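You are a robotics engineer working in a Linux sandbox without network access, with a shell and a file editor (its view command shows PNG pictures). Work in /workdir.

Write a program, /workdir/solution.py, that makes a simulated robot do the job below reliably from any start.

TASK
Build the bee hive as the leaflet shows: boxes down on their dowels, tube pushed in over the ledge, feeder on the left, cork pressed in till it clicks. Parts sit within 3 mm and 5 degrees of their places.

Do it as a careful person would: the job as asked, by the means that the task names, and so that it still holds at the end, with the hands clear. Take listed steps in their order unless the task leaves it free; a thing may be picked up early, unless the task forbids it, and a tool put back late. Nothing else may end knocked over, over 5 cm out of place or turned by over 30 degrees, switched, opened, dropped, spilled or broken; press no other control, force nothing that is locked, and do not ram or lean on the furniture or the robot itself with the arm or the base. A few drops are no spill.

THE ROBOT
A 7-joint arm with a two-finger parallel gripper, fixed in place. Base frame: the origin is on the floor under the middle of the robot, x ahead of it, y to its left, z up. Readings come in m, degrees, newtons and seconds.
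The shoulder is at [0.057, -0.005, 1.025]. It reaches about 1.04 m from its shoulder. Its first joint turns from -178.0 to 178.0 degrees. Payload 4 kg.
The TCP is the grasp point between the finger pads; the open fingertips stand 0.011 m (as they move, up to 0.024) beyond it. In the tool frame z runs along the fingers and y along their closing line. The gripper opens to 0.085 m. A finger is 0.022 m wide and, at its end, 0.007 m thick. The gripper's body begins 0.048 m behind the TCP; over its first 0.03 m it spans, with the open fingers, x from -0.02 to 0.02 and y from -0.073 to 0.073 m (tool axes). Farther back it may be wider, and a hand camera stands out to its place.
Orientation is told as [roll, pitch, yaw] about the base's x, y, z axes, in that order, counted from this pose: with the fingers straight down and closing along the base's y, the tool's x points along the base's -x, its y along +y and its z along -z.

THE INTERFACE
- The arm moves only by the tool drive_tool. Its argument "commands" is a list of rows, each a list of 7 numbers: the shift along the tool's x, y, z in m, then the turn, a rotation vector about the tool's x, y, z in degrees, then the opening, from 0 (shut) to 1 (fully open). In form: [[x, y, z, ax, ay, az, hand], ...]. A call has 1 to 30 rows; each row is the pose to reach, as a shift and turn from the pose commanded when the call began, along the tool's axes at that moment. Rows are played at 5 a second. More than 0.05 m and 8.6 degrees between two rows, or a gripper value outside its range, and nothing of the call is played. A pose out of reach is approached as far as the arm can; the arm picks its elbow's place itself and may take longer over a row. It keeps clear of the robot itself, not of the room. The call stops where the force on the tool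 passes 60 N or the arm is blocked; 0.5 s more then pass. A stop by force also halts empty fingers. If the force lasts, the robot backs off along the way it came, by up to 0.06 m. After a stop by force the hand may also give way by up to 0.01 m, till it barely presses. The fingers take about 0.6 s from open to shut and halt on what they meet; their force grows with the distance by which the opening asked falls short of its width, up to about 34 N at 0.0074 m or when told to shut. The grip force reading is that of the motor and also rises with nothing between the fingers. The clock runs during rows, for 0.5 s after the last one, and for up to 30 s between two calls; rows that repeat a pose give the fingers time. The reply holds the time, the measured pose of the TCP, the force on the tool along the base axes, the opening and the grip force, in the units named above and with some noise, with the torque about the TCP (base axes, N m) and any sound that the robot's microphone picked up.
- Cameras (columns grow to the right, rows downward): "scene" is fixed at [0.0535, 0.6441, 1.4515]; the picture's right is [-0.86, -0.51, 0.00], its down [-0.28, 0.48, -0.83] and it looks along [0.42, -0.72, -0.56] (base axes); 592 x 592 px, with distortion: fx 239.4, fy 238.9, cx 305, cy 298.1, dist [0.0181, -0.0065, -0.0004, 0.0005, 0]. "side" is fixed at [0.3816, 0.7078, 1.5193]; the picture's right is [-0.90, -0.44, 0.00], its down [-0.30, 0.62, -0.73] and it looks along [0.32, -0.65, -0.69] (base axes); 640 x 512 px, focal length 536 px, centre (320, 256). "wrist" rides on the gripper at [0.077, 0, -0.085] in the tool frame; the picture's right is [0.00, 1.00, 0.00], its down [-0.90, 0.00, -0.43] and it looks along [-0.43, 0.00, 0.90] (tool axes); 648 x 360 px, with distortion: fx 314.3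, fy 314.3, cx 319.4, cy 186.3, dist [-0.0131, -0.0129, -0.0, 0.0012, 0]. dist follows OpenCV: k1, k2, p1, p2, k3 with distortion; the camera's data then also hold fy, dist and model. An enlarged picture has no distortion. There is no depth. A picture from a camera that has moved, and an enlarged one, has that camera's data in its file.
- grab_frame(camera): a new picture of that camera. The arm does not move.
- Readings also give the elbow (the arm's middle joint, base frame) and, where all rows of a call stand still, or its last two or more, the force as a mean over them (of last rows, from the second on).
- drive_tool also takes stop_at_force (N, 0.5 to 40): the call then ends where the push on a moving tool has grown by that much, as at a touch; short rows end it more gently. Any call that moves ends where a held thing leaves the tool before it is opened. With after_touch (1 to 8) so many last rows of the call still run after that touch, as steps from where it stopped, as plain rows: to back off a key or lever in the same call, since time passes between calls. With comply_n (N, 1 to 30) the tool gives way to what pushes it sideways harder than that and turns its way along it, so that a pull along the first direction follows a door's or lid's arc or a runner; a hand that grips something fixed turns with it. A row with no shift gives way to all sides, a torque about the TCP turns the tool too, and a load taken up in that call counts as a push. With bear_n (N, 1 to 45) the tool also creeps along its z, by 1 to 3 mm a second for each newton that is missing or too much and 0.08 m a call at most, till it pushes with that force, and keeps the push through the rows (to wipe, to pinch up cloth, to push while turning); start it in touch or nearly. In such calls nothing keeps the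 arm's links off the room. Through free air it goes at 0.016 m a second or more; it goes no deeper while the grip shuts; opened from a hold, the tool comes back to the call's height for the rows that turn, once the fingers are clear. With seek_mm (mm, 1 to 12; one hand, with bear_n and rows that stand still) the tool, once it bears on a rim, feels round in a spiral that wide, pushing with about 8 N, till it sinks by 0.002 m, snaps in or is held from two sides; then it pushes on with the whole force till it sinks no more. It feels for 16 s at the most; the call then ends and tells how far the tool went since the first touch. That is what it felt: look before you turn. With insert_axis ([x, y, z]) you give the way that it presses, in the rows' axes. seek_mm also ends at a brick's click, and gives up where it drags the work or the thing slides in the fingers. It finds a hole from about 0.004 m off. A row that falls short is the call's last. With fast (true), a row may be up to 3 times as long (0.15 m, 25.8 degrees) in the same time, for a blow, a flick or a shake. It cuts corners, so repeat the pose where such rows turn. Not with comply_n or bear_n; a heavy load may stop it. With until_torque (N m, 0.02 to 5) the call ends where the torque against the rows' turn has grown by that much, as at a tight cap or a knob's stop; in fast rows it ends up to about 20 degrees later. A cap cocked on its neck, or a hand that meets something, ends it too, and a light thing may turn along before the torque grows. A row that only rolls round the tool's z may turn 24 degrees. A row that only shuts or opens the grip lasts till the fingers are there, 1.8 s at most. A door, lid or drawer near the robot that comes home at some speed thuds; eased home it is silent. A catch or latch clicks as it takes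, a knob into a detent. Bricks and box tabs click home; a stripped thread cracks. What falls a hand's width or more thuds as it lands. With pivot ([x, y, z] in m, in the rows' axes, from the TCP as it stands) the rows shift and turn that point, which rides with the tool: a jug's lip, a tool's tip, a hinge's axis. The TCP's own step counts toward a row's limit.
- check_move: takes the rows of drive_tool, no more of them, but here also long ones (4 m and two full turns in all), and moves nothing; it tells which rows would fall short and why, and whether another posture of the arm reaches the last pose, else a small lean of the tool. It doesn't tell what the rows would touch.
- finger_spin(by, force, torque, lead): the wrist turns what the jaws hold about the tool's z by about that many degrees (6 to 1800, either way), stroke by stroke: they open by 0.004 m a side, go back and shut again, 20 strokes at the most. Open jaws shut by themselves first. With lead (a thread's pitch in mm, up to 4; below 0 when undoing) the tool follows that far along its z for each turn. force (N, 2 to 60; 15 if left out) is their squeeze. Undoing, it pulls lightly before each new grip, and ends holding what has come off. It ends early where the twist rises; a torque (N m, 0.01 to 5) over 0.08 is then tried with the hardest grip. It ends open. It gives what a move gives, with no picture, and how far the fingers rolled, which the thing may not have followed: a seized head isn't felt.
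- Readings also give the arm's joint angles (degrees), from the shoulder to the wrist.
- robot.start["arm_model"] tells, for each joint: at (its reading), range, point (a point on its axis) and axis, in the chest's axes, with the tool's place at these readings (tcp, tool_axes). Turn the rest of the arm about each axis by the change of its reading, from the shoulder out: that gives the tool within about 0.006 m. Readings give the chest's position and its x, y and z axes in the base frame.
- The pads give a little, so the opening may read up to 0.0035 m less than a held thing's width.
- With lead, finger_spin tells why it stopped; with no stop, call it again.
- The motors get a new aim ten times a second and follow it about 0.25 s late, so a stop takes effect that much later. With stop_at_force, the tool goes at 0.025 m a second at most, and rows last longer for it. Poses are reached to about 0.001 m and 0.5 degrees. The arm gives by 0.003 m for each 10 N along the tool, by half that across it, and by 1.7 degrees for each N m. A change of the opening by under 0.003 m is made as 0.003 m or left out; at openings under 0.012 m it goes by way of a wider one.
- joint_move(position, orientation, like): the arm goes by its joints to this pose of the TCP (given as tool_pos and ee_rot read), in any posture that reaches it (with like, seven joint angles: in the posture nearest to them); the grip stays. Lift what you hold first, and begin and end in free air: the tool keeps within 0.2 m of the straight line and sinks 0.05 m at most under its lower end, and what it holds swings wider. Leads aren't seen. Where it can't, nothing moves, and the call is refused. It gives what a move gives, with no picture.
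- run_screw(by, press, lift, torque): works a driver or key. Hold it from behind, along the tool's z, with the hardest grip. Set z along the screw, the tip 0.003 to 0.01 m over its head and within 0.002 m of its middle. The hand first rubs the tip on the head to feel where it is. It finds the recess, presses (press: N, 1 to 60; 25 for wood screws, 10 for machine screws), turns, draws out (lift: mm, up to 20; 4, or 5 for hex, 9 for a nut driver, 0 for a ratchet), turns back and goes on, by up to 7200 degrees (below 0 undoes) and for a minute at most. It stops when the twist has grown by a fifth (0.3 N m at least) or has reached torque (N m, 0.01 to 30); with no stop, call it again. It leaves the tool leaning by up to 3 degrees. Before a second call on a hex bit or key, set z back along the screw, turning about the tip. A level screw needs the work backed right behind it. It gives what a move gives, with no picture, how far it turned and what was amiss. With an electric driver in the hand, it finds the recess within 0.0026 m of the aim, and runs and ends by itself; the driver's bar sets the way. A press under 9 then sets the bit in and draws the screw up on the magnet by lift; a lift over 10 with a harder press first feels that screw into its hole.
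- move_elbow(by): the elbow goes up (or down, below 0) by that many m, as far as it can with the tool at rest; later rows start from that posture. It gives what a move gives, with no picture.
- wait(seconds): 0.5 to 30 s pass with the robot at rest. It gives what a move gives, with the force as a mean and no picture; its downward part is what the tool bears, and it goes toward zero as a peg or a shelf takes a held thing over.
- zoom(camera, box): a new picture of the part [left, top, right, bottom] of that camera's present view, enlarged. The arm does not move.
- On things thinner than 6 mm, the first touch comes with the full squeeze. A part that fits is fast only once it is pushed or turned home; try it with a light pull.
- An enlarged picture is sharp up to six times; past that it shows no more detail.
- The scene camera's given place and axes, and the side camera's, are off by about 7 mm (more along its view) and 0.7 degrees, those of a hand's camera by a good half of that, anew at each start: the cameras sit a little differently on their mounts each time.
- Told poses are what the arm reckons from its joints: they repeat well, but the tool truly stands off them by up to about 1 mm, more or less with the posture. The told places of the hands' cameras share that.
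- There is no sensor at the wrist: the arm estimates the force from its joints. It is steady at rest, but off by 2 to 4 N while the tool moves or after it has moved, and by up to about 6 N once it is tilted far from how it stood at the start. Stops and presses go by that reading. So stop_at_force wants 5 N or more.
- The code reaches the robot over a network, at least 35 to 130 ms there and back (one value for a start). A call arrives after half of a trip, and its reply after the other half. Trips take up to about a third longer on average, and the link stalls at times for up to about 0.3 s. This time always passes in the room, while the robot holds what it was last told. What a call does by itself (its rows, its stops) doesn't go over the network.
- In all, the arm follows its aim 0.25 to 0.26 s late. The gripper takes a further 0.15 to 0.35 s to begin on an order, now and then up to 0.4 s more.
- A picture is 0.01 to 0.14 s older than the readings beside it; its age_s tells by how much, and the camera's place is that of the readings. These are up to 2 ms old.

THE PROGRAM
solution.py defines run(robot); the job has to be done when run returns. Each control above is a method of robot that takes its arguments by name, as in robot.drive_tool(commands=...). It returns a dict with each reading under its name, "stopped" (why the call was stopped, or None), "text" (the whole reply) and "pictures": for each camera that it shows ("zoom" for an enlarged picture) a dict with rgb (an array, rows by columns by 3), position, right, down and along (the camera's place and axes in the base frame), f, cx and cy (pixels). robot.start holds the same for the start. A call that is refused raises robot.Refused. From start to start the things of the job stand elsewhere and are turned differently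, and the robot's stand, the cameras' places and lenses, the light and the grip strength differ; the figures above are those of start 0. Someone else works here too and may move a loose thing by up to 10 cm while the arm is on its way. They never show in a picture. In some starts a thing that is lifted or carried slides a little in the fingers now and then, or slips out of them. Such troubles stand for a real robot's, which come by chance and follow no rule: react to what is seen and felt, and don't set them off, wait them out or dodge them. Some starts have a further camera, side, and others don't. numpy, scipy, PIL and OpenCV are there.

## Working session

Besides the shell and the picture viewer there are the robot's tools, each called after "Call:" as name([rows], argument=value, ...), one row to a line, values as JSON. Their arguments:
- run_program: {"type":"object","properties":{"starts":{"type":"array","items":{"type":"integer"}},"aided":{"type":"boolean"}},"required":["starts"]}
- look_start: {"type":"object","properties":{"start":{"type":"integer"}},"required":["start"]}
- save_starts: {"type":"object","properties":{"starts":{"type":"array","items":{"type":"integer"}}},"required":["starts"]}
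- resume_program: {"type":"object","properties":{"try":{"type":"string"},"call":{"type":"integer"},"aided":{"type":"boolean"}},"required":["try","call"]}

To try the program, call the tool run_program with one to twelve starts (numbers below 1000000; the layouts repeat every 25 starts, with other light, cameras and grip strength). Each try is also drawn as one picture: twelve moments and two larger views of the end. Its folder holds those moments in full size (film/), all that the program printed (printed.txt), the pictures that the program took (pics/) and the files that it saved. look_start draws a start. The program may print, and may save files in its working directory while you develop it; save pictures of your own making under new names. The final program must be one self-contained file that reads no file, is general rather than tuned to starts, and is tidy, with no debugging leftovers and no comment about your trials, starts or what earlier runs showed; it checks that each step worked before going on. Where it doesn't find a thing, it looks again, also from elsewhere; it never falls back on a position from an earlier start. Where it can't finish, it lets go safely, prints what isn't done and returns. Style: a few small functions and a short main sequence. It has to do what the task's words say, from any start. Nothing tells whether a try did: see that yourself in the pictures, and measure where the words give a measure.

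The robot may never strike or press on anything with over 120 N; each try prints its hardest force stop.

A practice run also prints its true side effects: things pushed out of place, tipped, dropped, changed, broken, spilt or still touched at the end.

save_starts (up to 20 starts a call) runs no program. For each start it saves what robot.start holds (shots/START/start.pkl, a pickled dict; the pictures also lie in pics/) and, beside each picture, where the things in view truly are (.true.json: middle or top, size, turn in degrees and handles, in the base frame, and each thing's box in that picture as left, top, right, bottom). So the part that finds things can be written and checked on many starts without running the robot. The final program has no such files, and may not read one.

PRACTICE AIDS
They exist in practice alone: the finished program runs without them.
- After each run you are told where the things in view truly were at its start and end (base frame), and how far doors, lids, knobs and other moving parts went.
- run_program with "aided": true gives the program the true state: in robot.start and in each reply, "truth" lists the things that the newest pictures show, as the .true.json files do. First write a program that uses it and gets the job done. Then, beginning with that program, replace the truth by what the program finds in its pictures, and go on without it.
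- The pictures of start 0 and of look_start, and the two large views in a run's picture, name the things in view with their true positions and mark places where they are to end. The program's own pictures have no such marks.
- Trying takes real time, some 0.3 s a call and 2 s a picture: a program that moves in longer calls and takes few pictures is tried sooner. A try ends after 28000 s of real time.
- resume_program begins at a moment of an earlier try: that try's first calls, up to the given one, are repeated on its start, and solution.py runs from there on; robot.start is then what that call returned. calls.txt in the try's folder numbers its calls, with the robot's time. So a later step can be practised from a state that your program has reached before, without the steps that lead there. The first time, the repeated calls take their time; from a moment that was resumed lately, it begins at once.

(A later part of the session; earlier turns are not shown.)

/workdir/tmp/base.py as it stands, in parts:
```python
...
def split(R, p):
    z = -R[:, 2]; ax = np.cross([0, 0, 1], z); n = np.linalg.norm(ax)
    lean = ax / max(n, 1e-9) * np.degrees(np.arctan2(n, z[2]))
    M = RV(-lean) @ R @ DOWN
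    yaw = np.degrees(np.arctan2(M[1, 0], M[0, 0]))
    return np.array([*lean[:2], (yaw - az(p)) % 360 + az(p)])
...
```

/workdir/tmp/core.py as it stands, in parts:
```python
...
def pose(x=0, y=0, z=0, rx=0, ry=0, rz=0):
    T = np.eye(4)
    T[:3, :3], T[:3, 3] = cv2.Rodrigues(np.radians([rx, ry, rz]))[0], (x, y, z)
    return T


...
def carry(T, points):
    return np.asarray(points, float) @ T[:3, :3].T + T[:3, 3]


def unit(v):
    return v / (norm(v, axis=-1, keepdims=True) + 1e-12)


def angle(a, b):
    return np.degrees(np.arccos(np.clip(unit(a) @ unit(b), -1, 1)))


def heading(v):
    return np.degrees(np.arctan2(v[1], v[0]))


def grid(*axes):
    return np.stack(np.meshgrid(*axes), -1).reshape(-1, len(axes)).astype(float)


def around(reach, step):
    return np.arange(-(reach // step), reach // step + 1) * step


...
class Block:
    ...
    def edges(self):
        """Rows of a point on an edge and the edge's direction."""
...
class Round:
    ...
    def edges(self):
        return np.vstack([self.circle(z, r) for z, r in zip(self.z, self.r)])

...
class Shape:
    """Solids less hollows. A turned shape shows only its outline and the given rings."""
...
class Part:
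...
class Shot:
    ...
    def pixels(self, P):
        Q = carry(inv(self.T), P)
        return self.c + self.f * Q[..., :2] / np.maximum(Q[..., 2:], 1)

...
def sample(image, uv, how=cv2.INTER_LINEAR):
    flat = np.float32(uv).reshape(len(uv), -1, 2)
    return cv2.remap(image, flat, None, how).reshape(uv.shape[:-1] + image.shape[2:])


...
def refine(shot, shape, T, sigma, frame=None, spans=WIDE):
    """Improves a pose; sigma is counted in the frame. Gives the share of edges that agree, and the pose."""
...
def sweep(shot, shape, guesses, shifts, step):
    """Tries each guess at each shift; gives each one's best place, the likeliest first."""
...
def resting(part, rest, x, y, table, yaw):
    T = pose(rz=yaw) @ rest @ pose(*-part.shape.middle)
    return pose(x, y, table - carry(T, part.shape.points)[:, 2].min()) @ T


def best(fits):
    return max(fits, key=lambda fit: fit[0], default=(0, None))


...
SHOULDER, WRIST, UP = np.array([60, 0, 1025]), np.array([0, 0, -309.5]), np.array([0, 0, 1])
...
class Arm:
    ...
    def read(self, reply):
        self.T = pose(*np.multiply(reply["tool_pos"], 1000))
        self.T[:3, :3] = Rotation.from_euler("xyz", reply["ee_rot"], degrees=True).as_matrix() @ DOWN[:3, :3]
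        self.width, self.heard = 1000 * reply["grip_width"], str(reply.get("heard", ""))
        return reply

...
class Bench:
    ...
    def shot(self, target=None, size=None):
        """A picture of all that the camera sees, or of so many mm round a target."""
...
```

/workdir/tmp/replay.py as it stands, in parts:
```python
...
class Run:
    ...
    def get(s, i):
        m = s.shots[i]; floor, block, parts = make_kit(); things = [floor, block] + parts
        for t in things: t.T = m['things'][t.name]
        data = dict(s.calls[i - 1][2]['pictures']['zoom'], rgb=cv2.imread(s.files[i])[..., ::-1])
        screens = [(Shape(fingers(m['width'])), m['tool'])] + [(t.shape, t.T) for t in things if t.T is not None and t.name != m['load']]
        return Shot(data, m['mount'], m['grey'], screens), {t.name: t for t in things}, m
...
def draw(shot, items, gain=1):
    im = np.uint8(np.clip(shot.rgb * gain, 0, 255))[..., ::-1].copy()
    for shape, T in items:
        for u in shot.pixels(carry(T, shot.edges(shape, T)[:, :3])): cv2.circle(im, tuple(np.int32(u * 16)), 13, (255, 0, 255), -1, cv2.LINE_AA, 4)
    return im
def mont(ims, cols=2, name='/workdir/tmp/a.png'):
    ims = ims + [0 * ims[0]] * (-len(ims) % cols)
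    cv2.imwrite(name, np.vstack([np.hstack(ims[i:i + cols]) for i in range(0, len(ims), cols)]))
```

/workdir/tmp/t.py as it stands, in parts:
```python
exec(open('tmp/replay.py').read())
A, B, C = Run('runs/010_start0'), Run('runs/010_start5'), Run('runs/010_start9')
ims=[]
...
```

View /workdir/tmp/a.png

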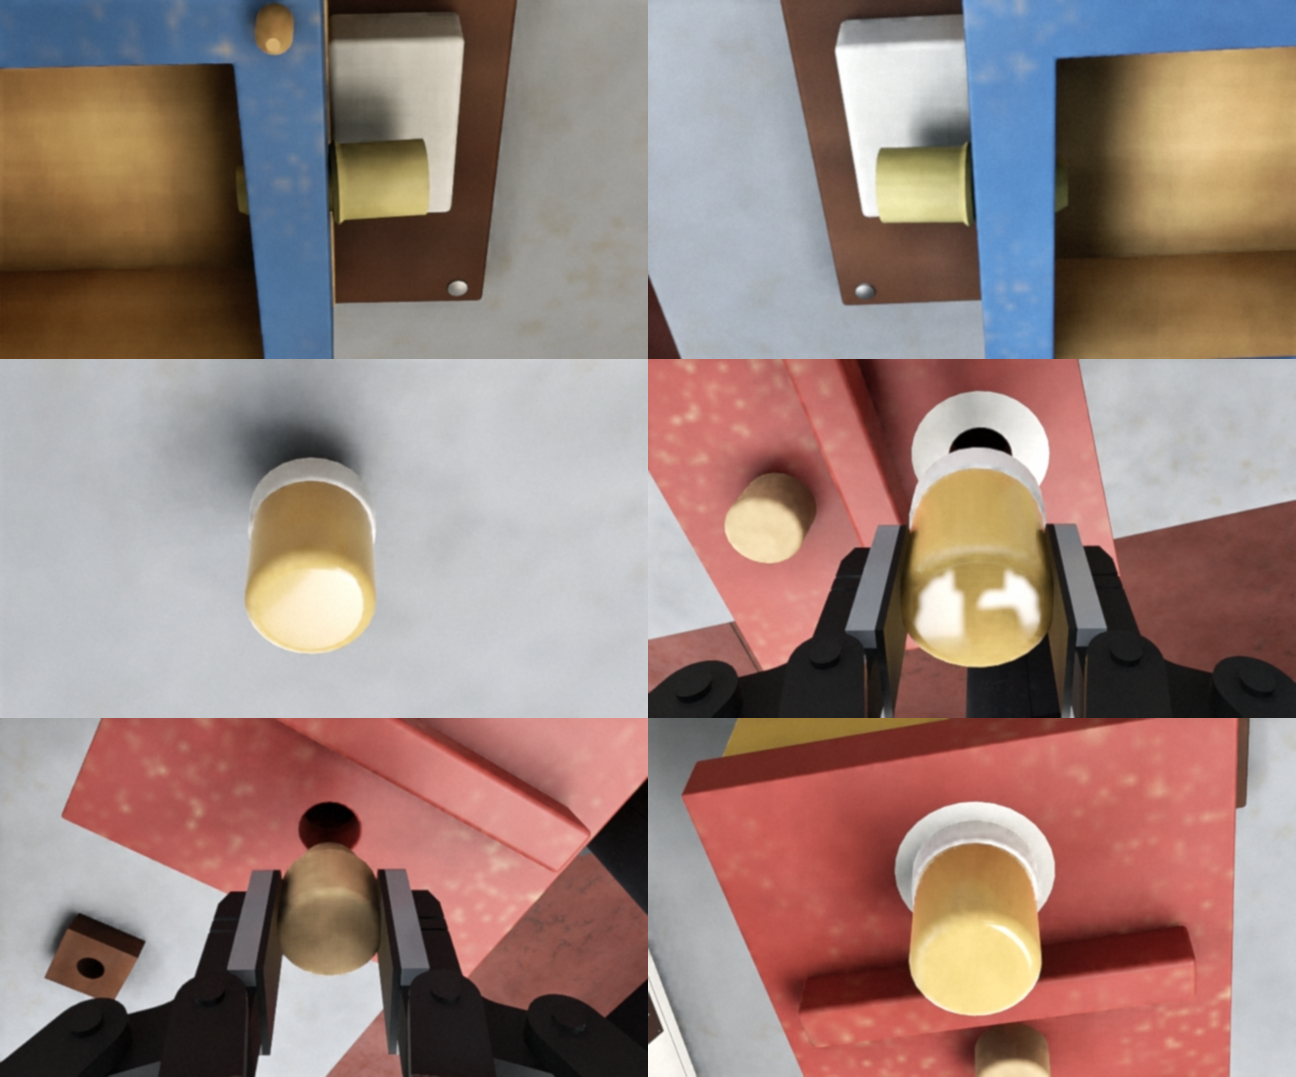

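```bash
cd /workdir && cat > tmp/rect.py <<'E'
exec(open('/workdir/tmp/replay.py').read())
def rect(shot, part, T, L, R=22, k=9):
    a = T[:3, 2]; v = shot.eye - carry(T, part.shape.middle); side = unit(np.cross(a, v))
    zz, rr = np.meshgrid(np.arange(-4, L + 4, 1 / k), np.arange(-R, R, 1 / k))
    P = T[:3, 3] + zz[..., None] * a + rr[..., None] * side
    im = np.uint8(np.clip(sample(shot.rgb, shot.pixels(P), cv2.INTER_CUBIC), 0, 255))[..., ::-1].copy()
    b = part.shape.solids[0]
    for s in (1,):
        pts = np.c_[(b.z + 4) * k, (s * b.r + R) * k]
        cv2.polylines(im, [np.int32(pts * 16)], False, (255, 0, 255), 1, cv2.LINE_AA, 4)
    cv2.putText(im, '%.0f' % angle(a, v), (2, 12), 0, .4, (0, 0, 255))
    out = np.zeros((2 * R * k, 68 * k, 3), np.uint8); out[:im.shape[0], :im.shape[1]] = im[:2 * R * k, :68 * k]
    return out
E
python3 - <<'E'
exec(open('/workdir/tmp/rect.py').read())
import glob
rows = []
for d in sorted(glob.glob('runs/013_*')):
    r = Run(d); idx = sorted(r.shots)
    for i, j in zip(idx, idx[1:]):
        for n in ('cork', 'feeder', 'entrance tube'):
            T = r.shots[j]['things'][n]
            if T is None or r.shots[i]['load']: continue
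            data = r.calls[i - 1][2]['pictures']['zoom']
            c = carry(T, [0, 0, 20]); eye = np.array(data['position']) * 1000
            x = (c - eye) @ np.c_[data['right'], data['down'], data['along']]
            u = np.array([data['cx'], data['cy']]) + data['f'] * x[:2] / x[2]
            if abs(u - [324, 180]).max() < 90 and data['f'] / x[2] > 2.5: rows.append((n, d[5:], i, j, round(data['f'] / x[2], 1), round(angle(T[:3, 2], eye - c)), round(c[2])))
pickle.dump(rows, open('tmp/closeups.pkl', 'wb'))
for n in ('cork', 'feeder', 'entrance tube'): print(n, [(r[1][9:], r[2], r[5]) for r in rows if r[0] == n and 65 < r[5] < 115], sum(r[0] == n for r in rows))
E
```

```text
cork [('0', 285, 80), ('0', 302, 109), ('0', 305, 86), ('0', 311, 95), ('0', 316, 88), ('0', 320, 88), ('0', 326, 86), ('0', 332, 94), ('9', 261, 88), ('9', 266, 72), ('9', 290, 72)] 36
feeder [('20', 35, 85)] 10
entrance tube [('0', 34, 78), ('0', 70, 111), ('0', 136, 91), ('0', 147, 91), ('0', 158, 90), ('17', 44, 87), ('17', 109, 92), ('20', 36, 104), ('20', 113, 92), ('9', 31, 95), ('9', 68, 109), ('9', 94, 84), ('9', 123, 90)] 20
```

```bash
cd /workdir && python3 - <<'E'
exec(open('/workdir/tmp/rect.py').read())
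rows = pickle.load(open('tmp/closeups.pkl', 'rb')); ims = []
for s, i in [('0', 305), ('9', 261), ('20', 35), ('17', 277), ('0', 34), ('9', 94)]:
    n, d, i, j, *_ = [r for r in rows if r[1] == '013_start' + s and r[2] == i][0]
    r = Run('runs/' + d); shot, th, m = r.get(i)
    ims.append(rect(shot, th[n], r.shots[j]['things'][n], 60))
mont(ims, 2)
E
```

```text
(no output)
```

View /workdir/tmp/a.png

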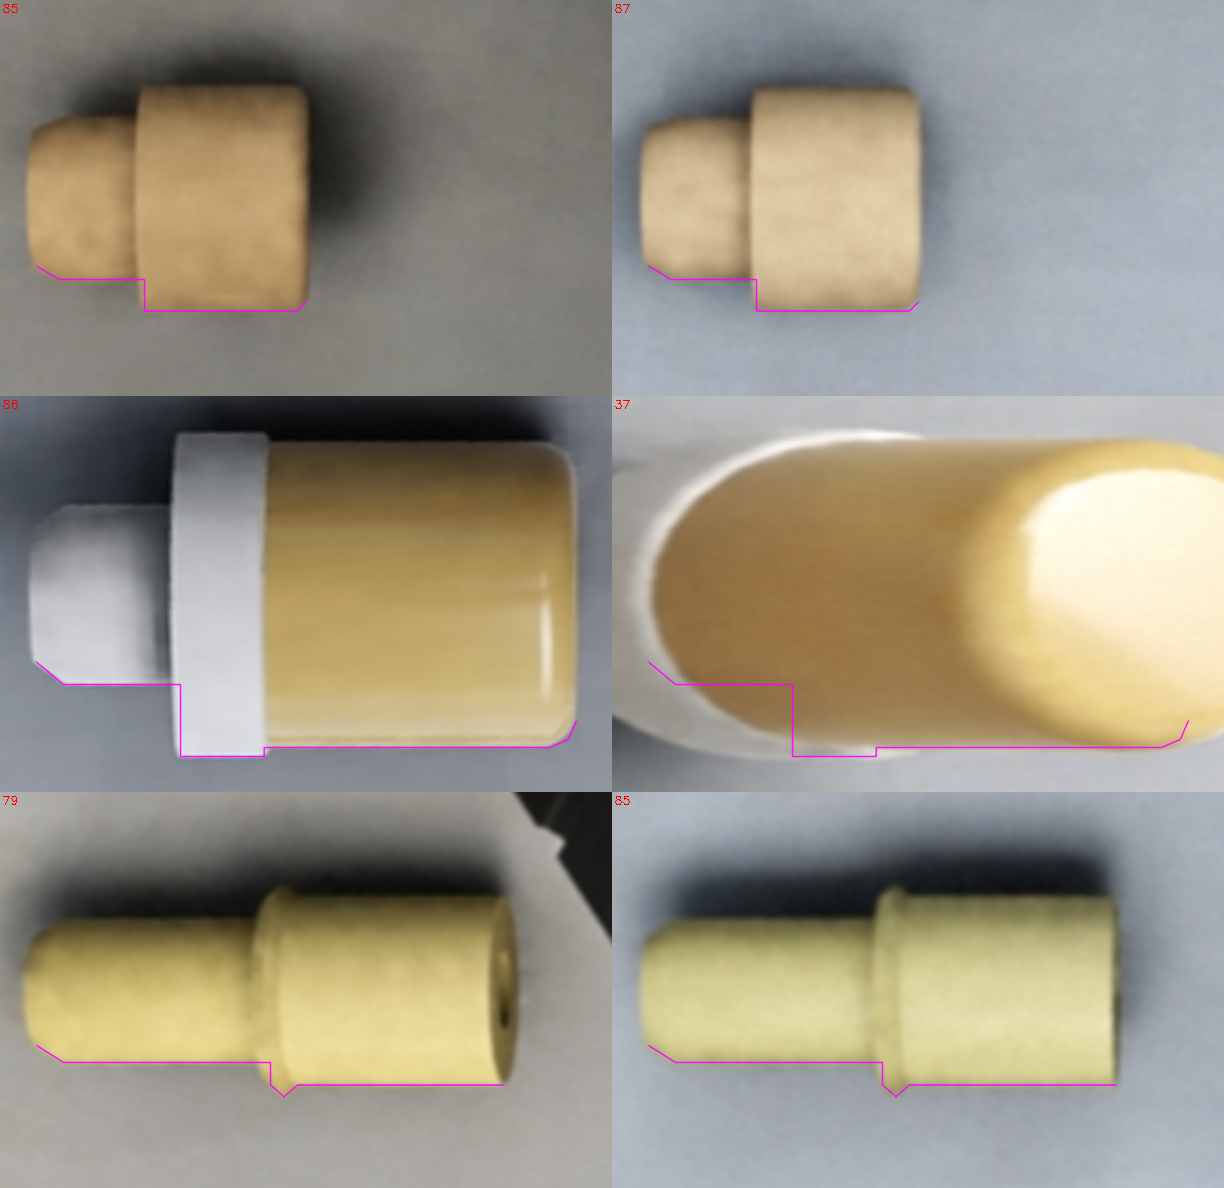

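```bash
cd /workdir && python3 - <<'E'
import json, glob, pickle, numpy as np
fl = pickle.load(open('tmp/floors.pkl', 'rb'))
names = set()
for k in range(25):
    th = {}
    for f in glob.glob(f'shots/{k}/pics/*.true.json'):
        for t in json.load(open(f))['things']: th[t['name']] = t; names.add(t['name'])
    if k == 0: print(th.get('leaflet'))
print(names)
for d in sorted(glob.glob('runs/0*')):
    try: c = pickle.load(open(d + '/calls.pkl', 'rb'))['calls']
    except Exception: continue
    seen = {}
    for n, kw, r in c:
        for t in r.get('truth') or []:
            if t['name'] not in names or t['name'] == 'leaflet': seen.setdefault(t['name'], t)
    k = int(d.split('start')[1]) % 25
    if seen and d[5:8] in ('007', '013'): print(k, np.round(fl[k][:2]), [(n, t['centre'], t['yaw'], t['tilt'], t['size']) for n, t in seen.items() if 'block' not in n])
E
```

```text
None
{'cork', 'red hive lid', 'syrup feeder', 'bamboo entrance tube', 'green brood box', 'blue nest box', 'yellow honey box', 'feeder block'}
0 [679. -32.] [('leaflet', [1.071, 0.25, 0.873], -81.0, 0, [0.42, 0.193, 0.265]), ('matchbox', [1.16, -0.44, 0.748], -107.0, 0, [0.052, 0.036, 0.016])]
17 [619. -59.] [('leaflet', [0.958, 0.209, 0.873], -97.0, 0, [0.42, 0.193, 0.265])]
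20 [670.  88.] [('leaflet', [1.021, 0.393, 0.873], -80.0, 0, [0.42, 0.193, 0.265]), ('matchbox', [1.16, -0.34, 0.748], -107.0, 0, [0.052, 0.036, 0.016]), ('enamel mug', [1.137, -0.472, 0.779], -60.0, 0, [0.112, 0.082, 0.078])]
9 [580.  94.] [('leaflet', [0.92, 0.42, 0.873], -91.0, 0, [0.42, 0.193, 0.265]), ('matchbox', [1.06, -0.34, 0.748], -107.0, 0, [0.052, 0.036, 0.016])]
```

```bash
cd /workdir && python3 - <<'E'
import glob, cv2, numpy as np
ims = []
for s in (0, 17):
    for f in sorted(glob.glob(f'runs/013_start{s}/v*_scan.jpg'))[1:4]: ims.append(cv2.imread(f)); print(f)
cv2.imwrite('tmp/a.png', np.vstack([np.hstack([ims[i], ims[i + 3]]) for i in range(3)]))
E
```

```text
runs/013_start0/v025_scan.jpg
runs/013_start0/v079_scan.jpg
runs/013_start0/v281_scan.jpg
runs/013_start17/v025_scan.jpg
runs/013_start17/v041_scan.jpg
runs/013_start17/v047_scan.jpg
```

View /workdir/tmp/a.png

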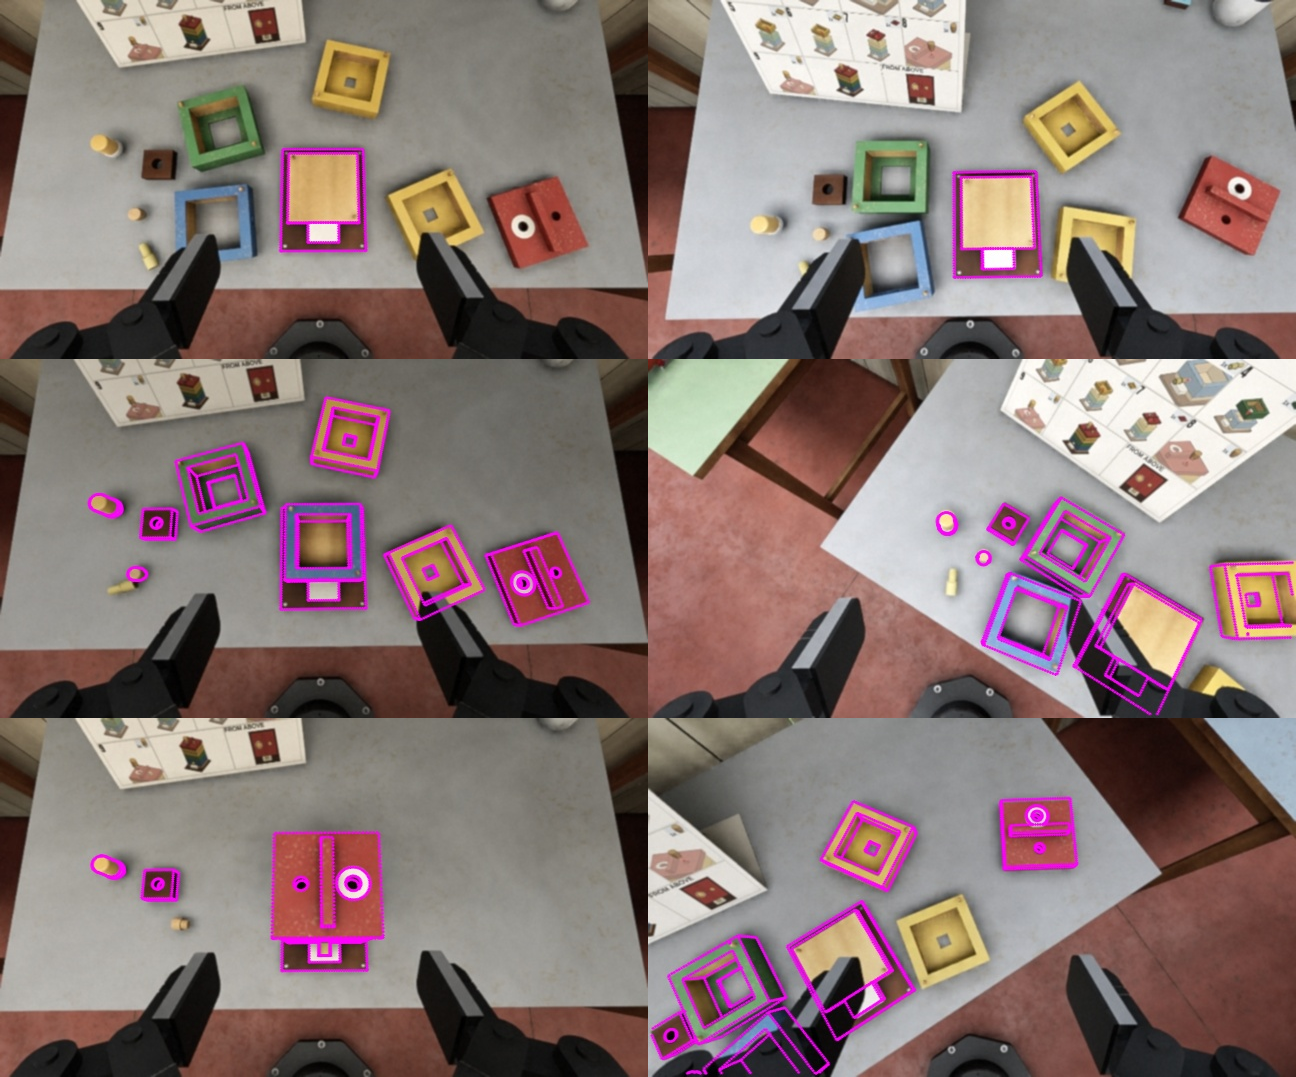

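```bash
cd /workdir && cat > tmp/leaf.py <<'E'
exec(open('/workdir/tmp/replay.py').read())
import os
ims = []
leaf = Part("leaflet", "white", Shape([Block((-210, 210), (0, 297), (-2, 0))]), (pose(rx=63),))
for d in ['013_start0', '013_start9', '013_start17', '013_start20', '010_start5', '009_start2']:
    r = Run('runs/' + d)
    scans = [int(f[-12:-9]) for f in sorted(glob.glob(f'runs/{d}/v*_scan.jpg'))]
    for i in scans[1:2]:
        shot, th, m = r.get(i); t0 = time.time()
        guesses = [resting(leaf, leaf.rests[0], 1000, y, m['table'], a) for y in around(400, 200) for a in around(30, 3) - 90]
        G = sweep(shot, leaf.shape, guesses, grid(around(180, 6), around(108, 6), [0]), 6)
        fits = [refine(shot, leaf.shape, T, (20, 20, 1, 0.1, 0.1, 10), spans=(12, 6, 3)) for T in G[:3]]
        q, T = best(fits); q2, T2 = refine(shot, leaf.shape, T, (20, 20, 20, 5, 5, 5), spans=(12, 6, 3))
        print(d, np.array([f[0] for f in fits]), T[:3, 3], heading(T[:, 0]).round(1), len(shot.edges(leaf.shape, T)), 'free %.2f' % q2, T2[:3, 3], angle(T2[:3, 2], UP).round(1), round(time.time() - t0, 1))
        ims.append(draw(shot, [(leaf.shape, T)])[:200])
mont(ims, 2)
E
python3 tmp/leaf.py
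```

```text
013_start0 [1. 1. 1.] [978.68 235.72 742.08] -81.1 130 free 1.00 [976.93 235.32 744.64] 60.7 3.4
013_start9 [0.81 0.91 0.47] [827.81 429.87 741.14] -91.6 191 free 0.85 [821.25 414.64 756.6 ] 64.3 3.2
013_start17 [0.95 0.95 0.95] [861.35 220.71 741.  ] -96.1 211 free 1.00 [859.24 220.71 745.81] 60.0 3.1
013_start20 [1.   0.73 0.78] [926.09 376.68 741.51] -80.0 152 free 1.00 [925.33 376.94 742.51] 60.3 3.3
010_start5 [0.97 0.81 0.97] [887.05 366.26 743.78] -74.5 163 free 1.00 [884.75 365.55 747.55] 60.7 3.5
```

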